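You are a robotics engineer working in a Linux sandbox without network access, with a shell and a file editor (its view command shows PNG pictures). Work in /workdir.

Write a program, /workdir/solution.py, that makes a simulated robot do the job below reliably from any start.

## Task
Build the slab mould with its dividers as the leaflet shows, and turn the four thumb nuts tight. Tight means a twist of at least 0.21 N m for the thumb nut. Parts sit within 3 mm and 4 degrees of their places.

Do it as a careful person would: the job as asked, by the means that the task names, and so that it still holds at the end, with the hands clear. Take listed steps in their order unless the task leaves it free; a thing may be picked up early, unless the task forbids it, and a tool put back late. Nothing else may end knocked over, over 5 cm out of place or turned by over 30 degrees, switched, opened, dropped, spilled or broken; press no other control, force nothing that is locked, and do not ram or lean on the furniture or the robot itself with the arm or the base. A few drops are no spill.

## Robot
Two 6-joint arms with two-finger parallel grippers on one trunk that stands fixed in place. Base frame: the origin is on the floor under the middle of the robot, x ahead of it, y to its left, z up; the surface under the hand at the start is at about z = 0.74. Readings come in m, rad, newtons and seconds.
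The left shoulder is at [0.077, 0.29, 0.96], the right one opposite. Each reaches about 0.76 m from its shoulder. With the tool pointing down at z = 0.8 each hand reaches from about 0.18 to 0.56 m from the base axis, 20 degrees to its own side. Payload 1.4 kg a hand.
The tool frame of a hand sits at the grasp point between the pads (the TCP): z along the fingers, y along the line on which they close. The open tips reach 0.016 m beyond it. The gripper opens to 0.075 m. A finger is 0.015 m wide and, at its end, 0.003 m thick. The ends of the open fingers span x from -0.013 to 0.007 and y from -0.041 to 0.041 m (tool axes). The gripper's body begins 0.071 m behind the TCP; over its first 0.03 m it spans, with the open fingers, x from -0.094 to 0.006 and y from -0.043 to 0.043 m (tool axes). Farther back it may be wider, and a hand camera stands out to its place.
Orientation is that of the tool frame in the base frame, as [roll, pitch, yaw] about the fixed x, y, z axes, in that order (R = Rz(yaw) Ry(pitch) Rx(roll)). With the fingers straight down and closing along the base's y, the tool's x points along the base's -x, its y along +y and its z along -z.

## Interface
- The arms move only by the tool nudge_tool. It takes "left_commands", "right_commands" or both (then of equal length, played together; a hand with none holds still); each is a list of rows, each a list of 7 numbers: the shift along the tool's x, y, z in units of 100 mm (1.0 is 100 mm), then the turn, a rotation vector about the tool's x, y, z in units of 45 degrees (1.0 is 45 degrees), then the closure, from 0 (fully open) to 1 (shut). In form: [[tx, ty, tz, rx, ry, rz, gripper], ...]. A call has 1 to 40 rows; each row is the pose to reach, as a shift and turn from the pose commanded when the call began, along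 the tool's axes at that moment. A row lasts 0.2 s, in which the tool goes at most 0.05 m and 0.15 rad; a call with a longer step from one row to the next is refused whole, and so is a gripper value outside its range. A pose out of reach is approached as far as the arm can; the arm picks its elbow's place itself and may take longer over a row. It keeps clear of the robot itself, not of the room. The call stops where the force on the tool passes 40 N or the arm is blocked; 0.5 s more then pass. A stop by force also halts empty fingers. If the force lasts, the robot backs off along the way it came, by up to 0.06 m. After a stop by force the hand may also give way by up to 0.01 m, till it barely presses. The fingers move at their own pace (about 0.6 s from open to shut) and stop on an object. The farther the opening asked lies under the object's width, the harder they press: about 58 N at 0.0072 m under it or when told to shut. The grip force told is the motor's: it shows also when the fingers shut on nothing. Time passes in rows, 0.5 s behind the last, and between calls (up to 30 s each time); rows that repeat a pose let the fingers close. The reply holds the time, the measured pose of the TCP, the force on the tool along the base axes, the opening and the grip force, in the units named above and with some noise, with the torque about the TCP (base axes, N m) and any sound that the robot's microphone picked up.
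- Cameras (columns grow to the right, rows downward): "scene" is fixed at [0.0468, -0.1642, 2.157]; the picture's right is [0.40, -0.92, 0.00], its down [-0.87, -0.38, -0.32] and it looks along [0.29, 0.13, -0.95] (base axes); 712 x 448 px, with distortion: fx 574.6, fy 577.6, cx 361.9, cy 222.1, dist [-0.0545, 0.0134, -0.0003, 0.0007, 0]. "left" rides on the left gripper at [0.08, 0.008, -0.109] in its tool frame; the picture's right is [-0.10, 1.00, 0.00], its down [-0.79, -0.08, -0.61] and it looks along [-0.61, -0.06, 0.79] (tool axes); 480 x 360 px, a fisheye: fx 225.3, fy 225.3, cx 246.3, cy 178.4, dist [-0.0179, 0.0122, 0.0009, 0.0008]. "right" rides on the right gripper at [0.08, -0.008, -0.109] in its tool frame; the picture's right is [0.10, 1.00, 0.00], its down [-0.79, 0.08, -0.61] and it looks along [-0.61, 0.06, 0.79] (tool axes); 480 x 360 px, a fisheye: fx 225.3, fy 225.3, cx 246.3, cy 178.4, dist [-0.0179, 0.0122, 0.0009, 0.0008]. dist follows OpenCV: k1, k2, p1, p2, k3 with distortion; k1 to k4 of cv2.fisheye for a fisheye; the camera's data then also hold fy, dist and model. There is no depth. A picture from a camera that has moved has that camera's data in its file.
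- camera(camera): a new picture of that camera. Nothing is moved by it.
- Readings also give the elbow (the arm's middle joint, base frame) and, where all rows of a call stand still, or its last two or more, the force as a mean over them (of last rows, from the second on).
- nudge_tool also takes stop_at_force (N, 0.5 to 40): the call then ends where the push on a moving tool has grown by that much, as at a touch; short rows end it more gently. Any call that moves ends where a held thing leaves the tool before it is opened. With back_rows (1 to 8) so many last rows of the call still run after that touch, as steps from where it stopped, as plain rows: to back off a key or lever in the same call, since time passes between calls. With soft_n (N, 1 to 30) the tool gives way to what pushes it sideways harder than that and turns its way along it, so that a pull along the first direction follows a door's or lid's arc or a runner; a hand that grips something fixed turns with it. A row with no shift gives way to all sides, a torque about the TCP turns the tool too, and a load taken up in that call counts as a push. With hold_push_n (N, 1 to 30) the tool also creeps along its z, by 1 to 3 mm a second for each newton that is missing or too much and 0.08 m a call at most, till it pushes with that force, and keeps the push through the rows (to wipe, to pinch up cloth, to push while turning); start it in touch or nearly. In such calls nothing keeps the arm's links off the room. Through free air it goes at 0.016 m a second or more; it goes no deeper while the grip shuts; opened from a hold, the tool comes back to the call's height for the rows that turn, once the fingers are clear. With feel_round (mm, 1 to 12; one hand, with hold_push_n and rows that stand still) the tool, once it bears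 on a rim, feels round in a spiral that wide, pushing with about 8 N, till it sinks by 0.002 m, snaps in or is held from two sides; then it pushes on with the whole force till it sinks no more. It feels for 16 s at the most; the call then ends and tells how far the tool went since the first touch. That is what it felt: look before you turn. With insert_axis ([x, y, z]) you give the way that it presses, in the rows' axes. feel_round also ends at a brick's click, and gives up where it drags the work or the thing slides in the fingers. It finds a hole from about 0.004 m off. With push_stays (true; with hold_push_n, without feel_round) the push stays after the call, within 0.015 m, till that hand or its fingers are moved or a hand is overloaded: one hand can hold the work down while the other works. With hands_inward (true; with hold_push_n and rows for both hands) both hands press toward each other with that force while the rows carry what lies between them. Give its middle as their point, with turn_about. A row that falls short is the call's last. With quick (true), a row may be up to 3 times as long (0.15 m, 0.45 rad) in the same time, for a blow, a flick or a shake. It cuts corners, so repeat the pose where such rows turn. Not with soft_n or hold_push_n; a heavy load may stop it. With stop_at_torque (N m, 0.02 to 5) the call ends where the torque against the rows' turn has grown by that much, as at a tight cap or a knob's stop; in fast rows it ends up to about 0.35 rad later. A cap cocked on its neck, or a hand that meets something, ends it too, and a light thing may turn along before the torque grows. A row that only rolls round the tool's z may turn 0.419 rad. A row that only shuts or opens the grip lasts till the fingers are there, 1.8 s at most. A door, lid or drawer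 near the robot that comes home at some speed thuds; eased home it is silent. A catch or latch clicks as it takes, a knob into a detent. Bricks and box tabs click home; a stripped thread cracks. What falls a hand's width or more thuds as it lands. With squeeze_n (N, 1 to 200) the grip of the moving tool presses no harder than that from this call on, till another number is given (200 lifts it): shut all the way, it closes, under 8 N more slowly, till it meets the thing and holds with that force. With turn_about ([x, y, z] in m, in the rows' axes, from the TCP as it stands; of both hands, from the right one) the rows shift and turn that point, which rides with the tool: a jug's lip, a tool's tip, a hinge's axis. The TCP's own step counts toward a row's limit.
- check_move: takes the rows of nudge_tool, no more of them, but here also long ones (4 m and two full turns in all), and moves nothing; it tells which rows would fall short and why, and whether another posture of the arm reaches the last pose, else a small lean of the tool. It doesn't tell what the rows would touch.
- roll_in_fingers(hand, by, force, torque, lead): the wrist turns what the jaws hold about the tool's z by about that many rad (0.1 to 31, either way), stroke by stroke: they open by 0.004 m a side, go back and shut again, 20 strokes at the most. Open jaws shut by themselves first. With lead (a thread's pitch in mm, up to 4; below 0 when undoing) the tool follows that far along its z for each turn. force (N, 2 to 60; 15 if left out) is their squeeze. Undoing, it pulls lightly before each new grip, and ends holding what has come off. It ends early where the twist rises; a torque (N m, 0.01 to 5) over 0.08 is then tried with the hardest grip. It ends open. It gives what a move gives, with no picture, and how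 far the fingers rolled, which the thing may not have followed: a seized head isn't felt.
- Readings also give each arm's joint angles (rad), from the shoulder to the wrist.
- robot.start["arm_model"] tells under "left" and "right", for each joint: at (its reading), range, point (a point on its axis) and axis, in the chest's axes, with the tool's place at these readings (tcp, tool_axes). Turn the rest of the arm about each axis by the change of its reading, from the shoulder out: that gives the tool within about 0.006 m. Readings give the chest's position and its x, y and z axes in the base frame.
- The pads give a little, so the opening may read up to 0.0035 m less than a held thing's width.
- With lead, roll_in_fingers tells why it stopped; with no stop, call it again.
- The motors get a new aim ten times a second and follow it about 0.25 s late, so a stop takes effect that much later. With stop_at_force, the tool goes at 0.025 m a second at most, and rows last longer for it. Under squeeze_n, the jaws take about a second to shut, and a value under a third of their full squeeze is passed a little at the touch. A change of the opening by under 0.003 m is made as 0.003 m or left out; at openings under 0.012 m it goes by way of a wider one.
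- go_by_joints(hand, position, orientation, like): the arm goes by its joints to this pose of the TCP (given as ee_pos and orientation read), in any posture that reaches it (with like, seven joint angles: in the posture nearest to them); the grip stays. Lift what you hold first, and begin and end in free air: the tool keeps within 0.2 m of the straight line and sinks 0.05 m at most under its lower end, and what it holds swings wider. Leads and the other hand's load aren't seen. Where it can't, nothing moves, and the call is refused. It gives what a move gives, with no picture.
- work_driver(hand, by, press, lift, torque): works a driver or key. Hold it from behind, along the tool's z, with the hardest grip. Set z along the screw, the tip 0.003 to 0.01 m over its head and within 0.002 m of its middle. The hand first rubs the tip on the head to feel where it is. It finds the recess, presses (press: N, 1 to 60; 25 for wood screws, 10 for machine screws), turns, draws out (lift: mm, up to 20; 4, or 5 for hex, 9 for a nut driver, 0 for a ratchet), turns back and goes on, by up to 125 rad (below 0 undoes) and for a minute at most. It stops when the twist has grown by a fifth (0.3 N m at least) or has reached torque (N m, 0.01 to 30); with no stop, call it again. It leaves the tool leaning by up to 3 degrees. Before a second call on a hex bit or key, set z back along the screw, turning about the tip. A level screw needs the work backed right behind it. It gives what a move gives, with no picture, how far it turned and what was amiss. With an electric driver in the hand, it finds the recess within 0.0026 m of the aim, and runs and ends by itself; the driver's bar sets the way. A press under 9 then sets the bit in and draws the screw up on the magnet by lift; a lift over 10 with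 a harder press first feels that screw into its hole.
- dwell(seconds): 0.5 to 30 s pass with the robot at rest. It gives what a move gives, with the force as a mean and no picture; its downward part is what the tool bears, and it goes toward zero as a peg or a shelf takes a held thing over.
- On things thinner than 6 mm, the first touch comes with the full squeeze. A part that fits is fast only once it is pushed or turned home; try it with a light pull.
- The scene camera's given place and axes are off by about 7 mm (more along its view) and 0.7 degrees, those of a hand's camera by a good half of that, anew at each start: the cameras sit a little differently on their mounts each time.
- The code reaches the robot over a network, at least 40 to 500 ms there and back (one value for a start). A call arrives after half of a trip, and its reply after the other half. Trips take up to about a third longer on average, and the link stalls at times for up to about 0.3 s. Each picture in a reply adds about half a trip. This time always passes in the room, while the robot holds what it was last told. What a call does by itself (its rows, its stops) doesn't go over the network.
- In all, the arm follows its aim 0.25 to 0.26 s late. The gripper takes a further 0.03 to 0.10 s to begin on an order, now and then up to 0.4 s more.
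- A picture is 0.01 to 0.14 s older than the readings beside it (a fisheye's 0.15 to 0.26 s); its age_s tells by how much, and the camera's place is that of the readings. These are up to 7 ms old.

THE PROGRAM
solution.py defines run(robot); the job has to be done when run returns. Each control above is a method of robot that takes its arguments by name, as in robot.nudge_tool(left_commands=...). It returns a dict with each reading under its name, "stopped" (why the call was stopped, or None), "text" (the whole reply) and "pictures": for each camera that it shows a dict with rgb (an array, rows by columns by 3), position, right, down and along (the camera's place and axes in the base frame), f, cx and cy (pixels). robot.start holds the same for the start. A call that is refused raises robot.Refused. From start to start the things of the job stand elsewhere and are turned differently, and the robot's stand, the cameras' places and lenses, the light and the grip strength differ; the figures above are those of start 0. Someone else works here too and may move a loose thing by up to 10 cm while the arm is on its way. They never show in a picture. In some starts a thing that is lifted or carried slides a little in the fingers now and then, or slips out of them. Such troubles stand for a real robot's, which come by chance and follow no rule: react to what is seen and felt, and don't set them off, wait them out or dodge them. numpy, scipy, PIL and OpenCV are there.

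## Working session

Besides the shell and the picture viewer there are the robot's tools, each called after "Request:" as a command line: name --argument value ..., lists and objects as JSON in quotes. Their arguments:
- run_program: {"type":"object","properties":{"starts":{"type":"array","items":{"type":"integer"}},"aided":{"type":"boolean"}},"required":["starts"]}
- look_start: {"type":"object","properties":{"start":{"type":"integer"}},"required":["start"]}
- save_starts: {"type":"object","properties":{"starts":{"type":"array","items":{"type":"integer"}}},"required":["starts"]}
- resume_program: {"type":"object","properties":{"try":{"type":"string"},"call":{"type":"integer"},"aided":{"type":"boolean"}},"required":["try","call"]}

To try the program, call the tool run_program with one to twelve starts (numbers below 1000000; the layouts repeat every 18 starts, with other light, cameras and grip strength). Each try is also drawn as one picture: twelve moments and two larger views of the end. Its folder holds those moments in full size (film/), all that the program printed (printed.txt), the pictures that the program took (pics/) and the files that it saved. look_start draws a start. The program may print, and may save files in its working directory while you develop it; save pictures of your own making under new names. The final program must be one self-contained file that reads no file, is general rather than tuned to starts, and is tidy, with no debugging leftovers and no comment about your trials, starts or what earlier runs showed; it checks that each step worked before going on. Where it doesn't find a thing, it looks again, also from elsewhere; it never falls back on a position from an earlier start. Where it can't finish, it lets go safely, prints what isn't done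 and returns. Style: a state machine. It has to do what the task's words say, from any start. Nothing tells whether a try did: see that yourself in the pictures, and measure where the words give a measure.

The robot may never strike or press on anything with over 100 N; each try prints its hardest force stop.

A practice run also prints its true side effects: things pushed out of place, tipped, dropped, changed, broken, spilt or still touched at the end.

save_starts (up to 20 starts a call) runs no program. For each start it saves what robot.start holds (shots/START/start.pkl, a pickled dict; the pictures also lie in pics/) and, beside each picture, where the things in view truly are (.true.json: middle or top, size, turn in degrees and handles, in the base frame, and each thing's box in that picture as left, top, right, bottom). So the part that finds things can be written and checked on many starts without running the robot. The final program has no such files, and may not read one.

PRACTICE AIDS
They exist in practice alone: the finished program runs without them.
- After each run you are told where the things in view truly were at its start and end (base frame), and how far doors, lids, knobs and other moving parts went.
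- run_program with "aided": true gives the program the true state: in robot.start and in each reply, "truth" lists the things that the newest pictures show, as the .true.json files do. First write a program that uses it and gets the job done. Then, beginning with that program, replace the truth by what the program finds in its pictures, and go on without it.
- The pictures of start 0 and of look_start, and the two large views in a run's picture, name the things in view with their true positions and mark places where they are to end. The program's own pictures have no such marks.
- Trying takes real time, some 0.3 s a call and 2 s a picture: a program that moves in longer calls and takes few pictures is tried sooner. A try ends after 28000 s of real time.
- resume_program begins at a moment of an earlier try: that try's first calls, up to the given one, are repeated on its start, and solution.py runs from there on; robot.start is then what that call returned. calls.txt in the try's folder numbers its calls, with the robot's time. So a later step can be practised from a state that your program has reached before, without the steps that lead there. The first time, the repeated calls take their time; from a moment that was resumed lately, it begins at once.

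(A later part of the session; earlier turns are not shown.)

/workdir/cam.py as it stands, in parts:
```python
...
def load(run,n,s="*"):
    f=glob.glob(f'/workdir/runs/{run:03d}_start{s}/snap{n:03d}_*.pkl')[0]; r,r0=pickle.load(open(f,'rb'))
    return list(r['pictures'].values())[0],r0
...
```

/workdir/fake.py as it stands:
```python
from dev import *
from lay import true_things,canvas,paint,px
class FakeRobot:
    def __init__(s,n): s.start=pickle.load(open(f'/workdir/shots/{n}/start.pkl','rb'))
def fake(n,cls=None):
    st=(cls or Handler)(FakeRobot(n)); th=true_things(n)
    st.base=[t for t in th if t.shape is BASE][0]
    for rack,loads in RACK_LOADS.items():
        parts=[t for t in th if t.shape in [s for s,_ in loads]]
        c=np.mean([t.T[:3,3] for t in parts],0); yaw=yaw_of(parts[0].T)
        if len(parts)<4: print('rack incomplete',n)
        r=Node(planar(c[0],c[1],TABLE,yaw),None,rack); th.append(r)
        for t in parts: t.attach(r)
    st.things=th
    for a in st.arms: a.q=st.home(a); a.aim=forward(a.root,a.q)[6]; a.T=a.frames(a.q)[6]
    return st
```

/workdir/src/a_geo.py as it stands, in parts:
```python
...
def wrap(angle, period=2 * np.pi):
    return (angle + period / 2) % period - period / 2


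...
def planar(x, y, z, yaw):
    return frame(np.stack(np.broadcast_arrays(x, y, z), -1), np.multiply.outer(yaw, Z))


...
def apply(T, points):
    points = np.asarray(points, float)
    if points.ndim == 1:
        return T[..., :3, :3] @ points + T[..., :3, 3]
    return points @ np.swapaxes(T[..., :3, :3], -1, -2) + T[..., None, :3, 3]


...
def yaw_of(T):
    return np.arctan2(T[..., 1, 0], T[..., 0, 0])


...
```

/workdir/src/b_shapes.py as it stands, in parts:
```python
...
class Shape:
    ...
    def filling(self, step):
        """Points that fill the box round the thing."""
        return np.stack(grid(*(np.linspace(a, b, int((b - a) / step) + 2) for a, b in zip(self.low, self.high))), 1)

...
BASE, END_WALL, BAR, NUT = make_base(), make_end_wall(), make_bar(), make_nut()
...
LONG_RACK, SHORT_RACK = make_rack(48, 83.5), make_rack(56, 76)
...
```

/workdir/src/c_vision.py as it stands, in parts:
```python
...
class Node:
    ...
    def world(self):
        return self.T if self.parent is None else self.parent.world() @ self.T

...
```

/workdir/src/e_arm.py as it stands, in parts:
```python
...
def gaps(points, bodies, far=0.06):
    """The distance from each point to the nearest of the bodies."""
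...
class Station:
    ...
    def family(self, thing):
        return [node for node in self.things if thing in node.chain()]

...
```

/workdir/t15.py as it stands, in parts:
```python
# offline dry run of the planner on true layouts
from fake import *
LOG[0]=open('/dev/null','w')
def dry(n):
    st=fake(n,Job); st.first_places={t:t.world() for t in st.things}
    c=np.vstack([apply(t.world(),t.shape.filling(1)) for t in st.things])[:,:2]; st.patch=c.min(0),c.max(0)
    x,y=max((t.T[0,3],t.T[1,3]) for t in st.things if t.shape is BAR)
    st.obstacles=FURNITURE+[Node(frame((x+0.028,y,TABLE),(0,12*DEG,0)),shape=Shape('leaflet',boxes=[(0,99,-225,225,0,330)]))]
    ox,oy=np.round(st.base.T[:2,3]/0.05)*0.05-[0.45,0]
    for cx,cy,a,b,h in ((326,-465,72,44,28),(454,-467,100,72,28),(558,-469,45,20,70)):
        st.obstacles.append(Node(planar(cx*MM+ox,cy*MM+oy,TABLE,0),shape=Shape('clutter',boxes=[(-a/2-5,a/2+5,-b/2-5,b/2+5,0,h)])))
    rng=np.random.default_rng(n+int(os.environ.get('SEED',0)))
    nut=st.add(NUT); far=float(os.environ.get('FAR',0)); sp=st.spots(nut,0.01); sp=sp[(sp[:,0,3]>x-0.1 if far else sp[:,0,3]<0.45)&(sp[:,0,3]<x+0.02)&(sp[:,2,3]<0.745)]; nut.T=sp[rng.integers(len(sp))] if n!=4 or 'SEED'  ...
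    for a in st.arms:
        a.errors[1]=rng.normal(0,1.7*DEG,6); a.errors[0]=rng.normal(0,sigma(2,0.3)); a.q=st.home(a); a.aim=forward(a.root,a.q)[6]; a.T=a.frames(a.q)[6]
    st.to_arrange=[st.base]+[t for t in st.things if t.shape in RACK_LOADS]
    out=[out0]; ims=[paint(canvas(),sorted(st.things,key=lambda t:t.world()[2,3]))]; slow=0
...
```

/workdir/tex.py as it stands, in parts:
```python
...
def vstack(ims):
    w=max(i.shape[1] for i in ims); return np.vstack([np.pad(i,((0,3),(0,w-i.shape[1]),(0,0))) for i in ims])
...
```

View /workdir/v/a.png

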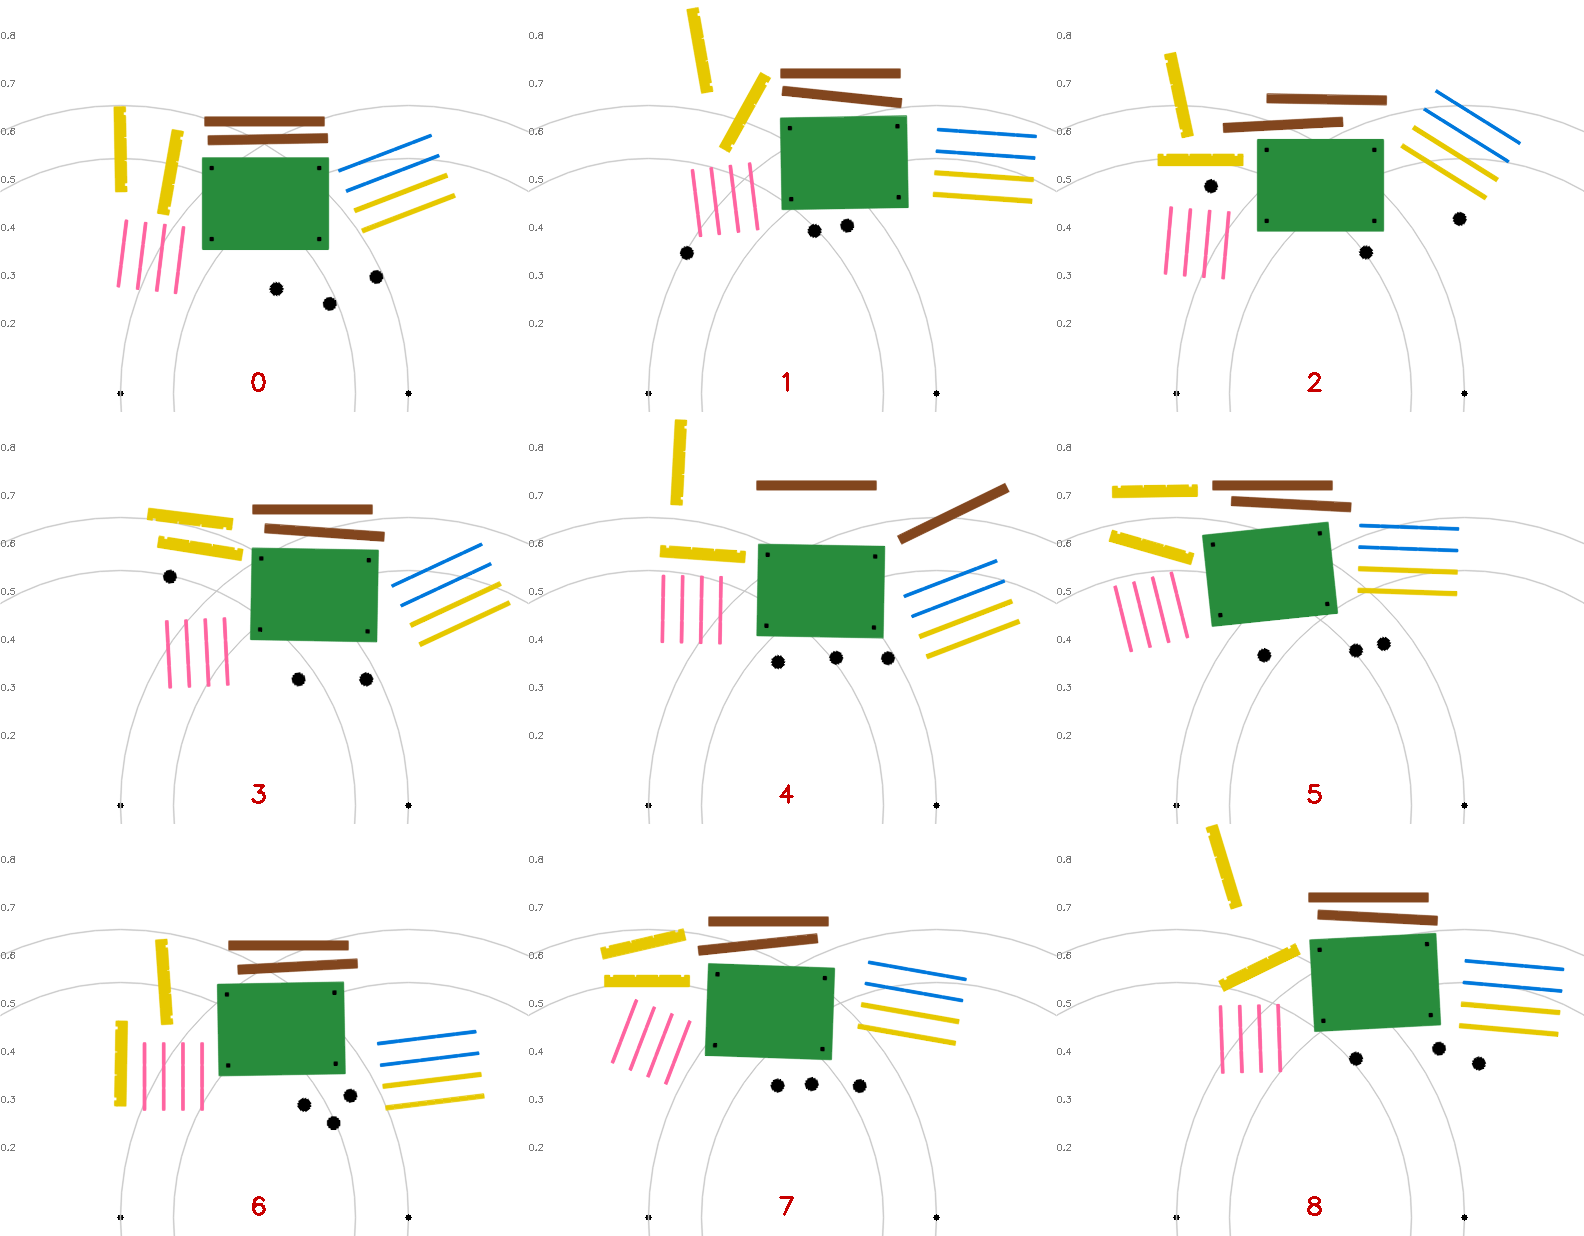

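```bash
cd /workdir; export OMP_NUM_THREADS=1 OPENBLAS_NUM_THREADS=1; cat > syn.py <<'E'
# synthetic layouts: parts of the known ones mixed and jittered
from fake import *
def stand_of(n,st): return {4:np.array([0.55,-0.05]),11:np.array([0.45,0.1])}.get(n,np.round(st.base.T[:2,3]/0.05)*0.05)
if not os.path.exists('donors.pkl'):
    D=[]
    for n in range(18):
        st=fake(n); o=stand_of(n,st); f=lambda sh:sorted([(t.T[0,3]-o[0],t.T[1,3]-o[1],yaw_of(t.T)) for t in st.things if t.shape is sh])
        D.append(dict(o=o,base=f(BASE),lr=f(LONG_RACK),sr=f(SHORT_RACK),e=f(END_WALL),b=f(BAR),n=f(NUT)))
    pickle.dump(D,open('donors.pkl','wb'))
D=pickle.load(open('donors.pkl','rb'))
def synth(seed,cls=None):
    rng=np.random.default_rng(seed); st=(cls or Job)(FakeRobot(seed%18)); o=D[rng.integers(18)]['o']
    while True:
        st.things=[]; ok=True
        for shape,key,i in [(BASE,'base',0),(BAR,'b',1),(LONG_RACK,'lr',0),(SHORT_RACK,'sr',0),(BAR,'b',0),(END_WALL,'e',0),(END_WALL,'e',1)]+[(NUT,'n',k%3) for k in range(4)]:
            t=st.add(shape); fam=st.family(t)
            for _ in range(40):
                x,y,a=D[rng.integers(18)][key][i]; j=0 if (key,i)==('b',1) else 0.4 if key in('base','b') else 1
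                x,y,a=x+j*rng.normal(0,0.015),y+j*rng.normal(0,0.015),a+j*rng.normal(0,6*DEG)+np.pi*(shape is END_WALL)*rng.integers(2)
                if shape is LONG_RACK: a=wrap(a+np.pi/2,np.pi)-np.pi/2
                t.T=planar(o[0]+x,o[1]+y,TABLE,a)
                pts=np.vstack([apply(m.world(),m.shape.filling(0.008)) for m in fam])
                if gaps(pts,[b for b in st.things if b not in fam]).min()>0.009 and pts[:,0].min()>o[0]-0.215 and (shape is END_WALL or pts[:,0].max()<o[0]+0.2): break
            else: ok=False; break
            if shape is BASE: st.base=t
        if ok: break
    st.stand=o
    return st
E
cat > t54.py <<'E'
# dry run on synthetic layouts
import re
src=open('t15.py').read()
src=src.replace('from fake import *','from syn import *').replace('st=fake(n,Job)','st=synth(n)').replace("np.round(st.base.T[:2,3]/0.05)*0.05-[0.45,0]","st.stand-[0.45,0]")
src=re.sub(r"    nut=st.add\(NUT\).*\n","    out0=str(st.stand)\n",src)
exec(src)
E
python3 -c "import syn"; grep -n "RACK_LOADS =" -A3 src/b_shapes.py; (timeout 560 python3 t54.py $(seq 100 2 160) > v/d0.txt 2>&1 & timeout 560 python3 t54.py $(seq 101 2 161) > v/d1.txt 2>&1; wait); sort v/d0.txt v/d1.txt | sed 's/drag base [^|]*|/B|/; s/stage thumb [0-9.]* |/n|/g; s/drag rack [^|]*|/R|/g; s/hook clamp \(.\)[^|]*|/h|/g' | cut -c1-200
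```

```text
156:RACK_LOADS = {LONG_RACK: [(SIDE_WALL, -67.5), (SIDE_WALL, -22.5), (LONG_DIVIDER, 22.5), (LONG_DIVIDER, 67.5)],
157-              SHORT_RACK: [(SHORT_DIVIDER, y) for y in (-60, -20, 20, 60)]}
158-
159-# The places of the parts on the base, in the leaflet's order.
100 [3s] withdraw [ 0.45 -0.  ] | n| n| B| end w 5.6 lean8 | clamp 4.1 | h| 240/0 | 245/0 | 235/8 | 235/8
101 [3s] plan [0.55 0.1 ] | n| n| n| n| B| end w 4.2 lean16 | stage end w 6.4 lean32 | side  4.2 | TROUBLE no hand can take the long divider
102 [3s] withdraw [0.5  0.05] | n| n| n| B| R| end w 6.3 lean24 | long  3.7 | h| h| 240/0 | 230/8 | 230/8 | 245/0
103 [3s] withdraw [ 0.5  -0.05] | n| n| n| n| B| end w 4.6 | stage end w 4.5 | h| h| clamp 3.8 | 240/0 | 235/8 | 240/0 | 235/8
104 [5s] withdraw [ 0.5 -0.1] | n| n| n| B| end w 3.6 | stage end w 4.9 lean16 | h| h| 245/0 | 230/8 | 240/0 | 245/0
105 [3s] withdraw [0.55 0.1 ] | n| n| n| B| stage end w 7.7 lean32 | h| clamp 4.1 | h| clamp 4.2 | 240/0 | 235/8 | 115/24 | 240/0
106 [3s] withdraw [ 0.5  -0.05] | n| B| stage end w 6.6 lean32 | h| h| clamp 3.5 | 240/0 | 235/8 | 230/8 | 240/0
107 [3s] withdraw [ 0.55 -0.1 ] | n| n| B| end w 5.5 | stage end w 8.0 lean40 | long  3.9 | h| h| clamp 3.8 | 245/0 | 230/8 | 100/16 | 240/0
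108 [3s] withdraw [ 0.45 -0.  ] | n| B| R| stage end w 2.4 | n| h| h| clamp 3.7 | 245/0 | 235/8 | 235/8 | 245/0
109 [3s] withdraw [ 0.5  -0.05] | n| n| n| B| end w 4.8 | long  3.9 | h| h| clamp 3.8 | 245/0 | 235/0 | 245/0 | 230/8
110 [2s] withdraw [ 0.5  -0.05] | n| n| n| B| stage end w 5.7 lean24 | h| h| clamp 3.9 | 245/0 | 235/8 | 235/0 | 240/0
111 [3s] withdraw [ 0.55 -0.1 ] | n| n| n| B| end w 4.5 lean16 | stage end w 6.2 | hook thumb r 0 p50 @[ 0.661 -0.294] | n| h| h| clamp 5.3 | 245/0 | 235/8 | 240/0 | 100/32
112 [2s] withdraw [ 0.5 -0.1] | n| n| n| B| R| stage end w 4.1 | long  3.5 | h| h| 245/0 | 240/0 | 240/0 | 230/8
113 [5s] plan [0.55 0.1 ] | n| n| n| B| R| end w 4.9 lean16 | stage end w 8.4 lean40 | side  4.1 | HANDOVER long  8.6 | TROUBLE no hand can take the long divider
114 [2s] withdraw [0.5 0. ] | n| n| B| R| end w 5.6 lean24 | long  3.8 | h| h| clamp 4.4 | 245/0 | 230/8 | 230/8 | 240/0
115 [2s] withdraw [0.45 0.1 ] | n| n| n| n| B| stage end w 1.9 | h| 245/0 | 240/0 | 245/0 | 235/8
116 [3s] withdraw [ 0.55 -0.05] | n| n| B| R| end w 4.1 lean16 | end w 6.7 | long  3.7 | h| clamp 3.5 | h| clamp 5.4 | 240/0 | 230/8 | 140/24 | 240/0
117 [3s] withdraw [0.5 0. ] | n| n| n| B| end w 4.8 | h| h| clamp 4.4 | 240/0 | 235/8 | 230/8 | 240/0
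118 [2s] withdraw [0.5  0.05] | n| n| n| n| B| end w 6.6 lean24 | h| h| clamp 4.0 | 240/0 | 240/0 | 235/8 | 235/8
119 [2s] withdraw [0.5  0.05] | n| n| n| B| end w 4.8 lean16 | h| h| clamp 3.9 | 240/0 | 240/0 | 235/8 | 240/0
120 [6s] plan [0.55 0.1 ] | n| n| n| B| R| end w 5.3 lean16 | stage end w 8.1 lean40 | side  3.6 | long  5.8 | TROUBLE no hand can take the long divider
121 [2s] withdraw [ 0.55 -0.05] | n| n| B| stage end w 5.2 | h| clamp 4.1 | h| clamp 4.7 | 240/0 | 235/8 | 130/16 | 240/0
122 [2s] withdraw [ 0.55 -0.1 ] | n| B| R| end w 4.6 lean16 | stage end w 8.3 lean40 | long  3.9 | h| h| clamp 3.7 | 245/0 | 230/8 | 240/0 | 100/16
123 [4s] withdraw [ 0.45 -0.  ] | n| B| end w 6.2 lean16 | h| h| clamp 3.6 | 240/0 | 240/0 | 230/8 | 235/8
124 [4s] withdraw [ 0.55 -0.1 ] | n| n| n| B| n| n| R| stage end w 8.5 lean40 | long  5.1 | h| h| clamp 4.8 | 240/0 | 235/8 | 240/0 | 90/24
125 [2s] withdraw [ 0.55 -0.1 ] | n| B| n| R| end w 5.9 lean24 | stage end w 9.4 lean40 | h| clamp 5.1 | n| h| clamp 4.9 | 240/0 | 230/8 | 240/0 | 115/32
126 [4s] withdraw [0.55 0.1 ] | n| n| n| B| stage end w 8.3 lean40 | h| h| clamp 4.1 | 245/0 | 240/0 | 120/24 | 230/8
127 [3s] withdraw [ 0.5  -0.05] | n| n| n| B| h| h| 235/8 | 245/0 | 245/0 | 230/8
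128 [2s] withdraw [ 0.5 -0.1] | n| n| B| stage end w 5.1 lean16 | long  3.5 | h| h| 245/0 | 240/0 | 235/8 | 240/0
129 [3s] withdraw [ 0.5  -0.05] | n| n| n| B| R| stage end w 4.2 | long  3.7 | h| h| 245/0 | 235/8 | 245/0 | 230/8
130 [4s] withdraw [ 0.45 -0.  ] | n| n| n| B| end w 3.6 | h| h| 240/0 | 245/0 | 235/8 | 235/8
131 [3s] withdraw [ 0.55 -0.1 ] | n| n| n| B| end w 3.9 lean8 | stage end w 6.5 lean24 | n| h| h| clamp 4.0 | 245/0 | 230/8 | 105/24 | 240/0
132 [4s] plan [ 0.55 -0.1 ] | n| n| n| n| B| stage end w 6.6 lean32 | stage end w 8.9 lean8 | long  3.9 | TROUBLE no hand can take the long divider
133 [4s] withdraw [ 0.5  -0.05] | n| n| B| R| stage end w 5.4 lean24 | h| h| clamp 3.7 | 240/0 | 245/0 | 230/8 | 235/8
134 [3s] withdraw [ 0.5  -0.05] | n| n| B| stage end w 6.5 lean24 | clamp 3.8 | h| 245/0 | 240/0 | 245/0 | 230/8
135 [5s] withdraw [ 0.55 -0.1 ] | n| n| B| R| stage end w 10.1 lean40 | long  4.1 | h| h| clamp 3.9 | 245/0 | 230/8 | 240/0 | 115/24
136 [3s] withdraw [ 0.55 -0.05] | n| n| B| stage end w 5.7 lean24 | hook thumb r 0 p45 @[ 0.657 -0.218] | n| h| h| clamp 4.3 | 240/0 | 235/8 | 140/24 | 240/0
137 [3s] withdraw [ 0.55 -0.1 ] | n| n| B| n| R| end w 4.3 lean16 | stage end w 8.7 lean40 | short 4.0 | h| clamp 3.7 | h| clamp 5.5 | 235/8 | 245/0 | 240/0 | 110/32
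138 [2s] withdraw [0.45 0.1 ] | n| n| B| end w 4.1 | h| h| 240/0 | 240/0 | 235/8 | 250/0
139 [3s] withdraw [0.5  0.05] | n| n| n| B| end w 4.4 | h| h| clamp 3.9 | 240/0 | 235/8 | 230/8 | 245/0
140 [6s] withdraw [0.45 0.1 ] | n| n| n| B| end w 4.1 lean8 | h| h| 240/0 | 230/8 | 245/0 | thumb 7.6 | 245/0
141 [3s] withdraw [0.5  0.05] | n| n| n| B| end w 5.4 lean16 | h| h| 240/0 | 235/8 | 235/8 | 245/0
142 [6s] withdraw [ 0.45 -0.  ] | n| B| clamp 4.1 | h| clamp 3.5 | 245/0 | 245/0 | 235/8 | 235/8
143 [2s] withdraw [ 0.5 -0.1] | n| n| n| B| stage end w 4.1 | h| h| clamp 3.5 | 245/0 | 240/0 | 240/0 | 235/8
144 [4s] withdraw [0.55 0.1 ] | n| n| n| n| B| n| R| stage end w 6.6 lean32 | side  3.6 | h| h| clamp 3.9 | 245/0 | 240/0 | 230/8 | 110/24
145 [2s] withdraw [ 0.5  -0.05] | n| n| n| B| stage end w 3.7 lean8 | h| h| 235/8 | 245/0 | 245/0 | 230/8
146 [3s] withdraw [ 0.55 -0.1 ] | n| n| B| R| end w 5.8 | stage end w 8.9 | h| h| clamp 4.1 | 245/0 | 235/8 | 240/0 | 115/24
147 [3s] withdraw [ 0.55 -0.1 ] | n| n| n| B| R| end w 6.1 lean16 | stage end w 9.0 lean40 | h| h| clamp 3.9 | 240/0 | 235/8 | 240/0 | 115/24
148 [4s] withdraw [ 0.55 -0.1 ] | n| n| n| B| stage end w 3.8 | stage end w 10.9 lean16 | h| h| clamp 4.1 | 230/8 | 240/0 | 80/24 | 240/0
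149 [3s] withdraw [0.55 0.1 ] | n| n| B| R| end w 4.0 lean8 | stage end w 7.0 lean32 | side  3.9 | long  3.9 | h| h| clamp 4.7 | 240/0 | 230/8 | 85/24 | 240/0
```

```bash
cd /workdir; ls; wc -l src/*.py; cat syn.py t54.py
```

```text
K.pkl
__pycache__
build.py
cal0.pkl
cal1.pkl
cal2.pkl
cam.py
cases
cases.sh
dev.py
dims.py
donors.pkl
dry.sh
ed.py
fake.py
ft.py
lay.py
lg.sh
lib.py
mont.py
old
pairs.pkl
pics
plot.py
rk.py
runs
shots
solution.py
src
src_bak_0245
src_bak_0340
src_v1
src_v2
start0
stub.py
syn.py
t1.py
t10.py
t11.py
t12.py
t13.py
t14.py
t15.py
t16.py
t17.py
t18.py
t19.py
t2.py
t20.py
t21.py
t22.py
t23.py
t24.py
t25.py
t26.py
t27.py
t28.py
t29.py
t3.py
t30.py
t31.py
t32.py
t33.py
t34.py
t35.py
t36.py
t37.py
t4.py
t40.py
t41.py
t42.py
t43.py
t44.py
t45.py
t46.py
t47.py
t48.py
t49.py
t5.py
t50.py
t51.py
t52.py
t53.py
t54.py
t6.py
t7.py
t8.py
t9.py
tex.py
tr.py
tri.py
tt.py
v
   113 src/a_geo.py
   166 src/b_shapes.py
   346 src/c_vision.py
   102 src/d_kin.py
   348 src/e_arm.py
   307 src/f_find.py
   432 src/g_plan.py
   380 src/h_hand.py
   294 src/i_job.py
  2488 total
# synthetic layouts: parts of the known ones mixed and jittered
from fake import *
def stand_of(n,st): return {4:np.array([0.55,-0.05]),11:np.array([0.45,0.1])}.get(n,np.round(st.base.T[:2,3]/0.05)*0.05)
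if not os.path.exists('donors.pkl'):
    D=[]
    for n in range(18):
        st=fake(n); o=stand_of(n,st); f=lambda sh:sorted([(t.T[0,3]-o[0],t.T[1,3]-o[1],yaw_of(t.T)) for t in st.things if t.shape is sh])
        D.append(dict(o=o,base=f(BASE),lr=f(LONG_RACK),sr=f(SHORT_RACK),e=f(END_WALL),b=f(BAR),n=f(NUT)))
    pickle.dump(D,open('donors.pkl','wb'))
D=pickle.load(open('donors.pkl','rb'))
def synth(seed,cls=None):
    rng=np.random.default_rng(seed); st=(cls or Job)(FakeRobot(seed%18)); o=D[rng.integers(18)]['o']
    while True:
        st.things=[]; ok=True
        for shape,key,i in [(BASE,'base',0),(BAR,'b',1),(LONG_RACK,'lr',0),(SHORT_RACK,'sr',0),(BAR,'b',0),(END_WALL,'e',0),(END_WALL,'e',1)]+[(NUT,'n',k%3) for k in range(4)]:
            t=st.add(shape); fam=st.family(t)
            for _ in range(40):
                x,y,a=D[rng.integers(18)][key][i]; j=0 if (key,i)==('b',1) else 0.4 if key in('base','b') else 1
                x,y,a=x+j*rng.normal(0,0.015),y+j*rng.normal(0,0.015),a+j*rng.normal(0,6*DEG)+np.pi*(shape is END_WALL)*rng.integers(2)
                if shape is LONG_RACK: a=wrap(a+np.pi/2,np.pi)-np.pi/2
                t.T=planar(o[0]+x,o[1]+y,TABLE,a)
                pts=np.vstack([apply(m.world(),m.shape.filling(0.008)) for m in fam])
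                if gaps(pts,[b for b in st.things if b not in fam]).min()>0.009 and pts[:,0].min()>o[0]-0.215 and (shape is END_WALL or pts[:,0].max()<o[0]+0.2): break
            else: ok=False; break
            if shape is BASE: st.base=t
        if ok: break
    st.stand=o
    return st
# dry run on synthetic layouts
import re
src=open('t15.py').read()
src=src.replace('from fake import *','from syn import *').replace('st=fake(n,Job)','st=synth(n)').replace("np.round(st.base.T[:2,3]/0.05)*0.05-[0.45,0]","st.stand-[0.45,0]")
src=re.sub(r"    nut=st.add\(NUT\).*\n","    out0=str(st.stand)\n",src)
exec(src)
```

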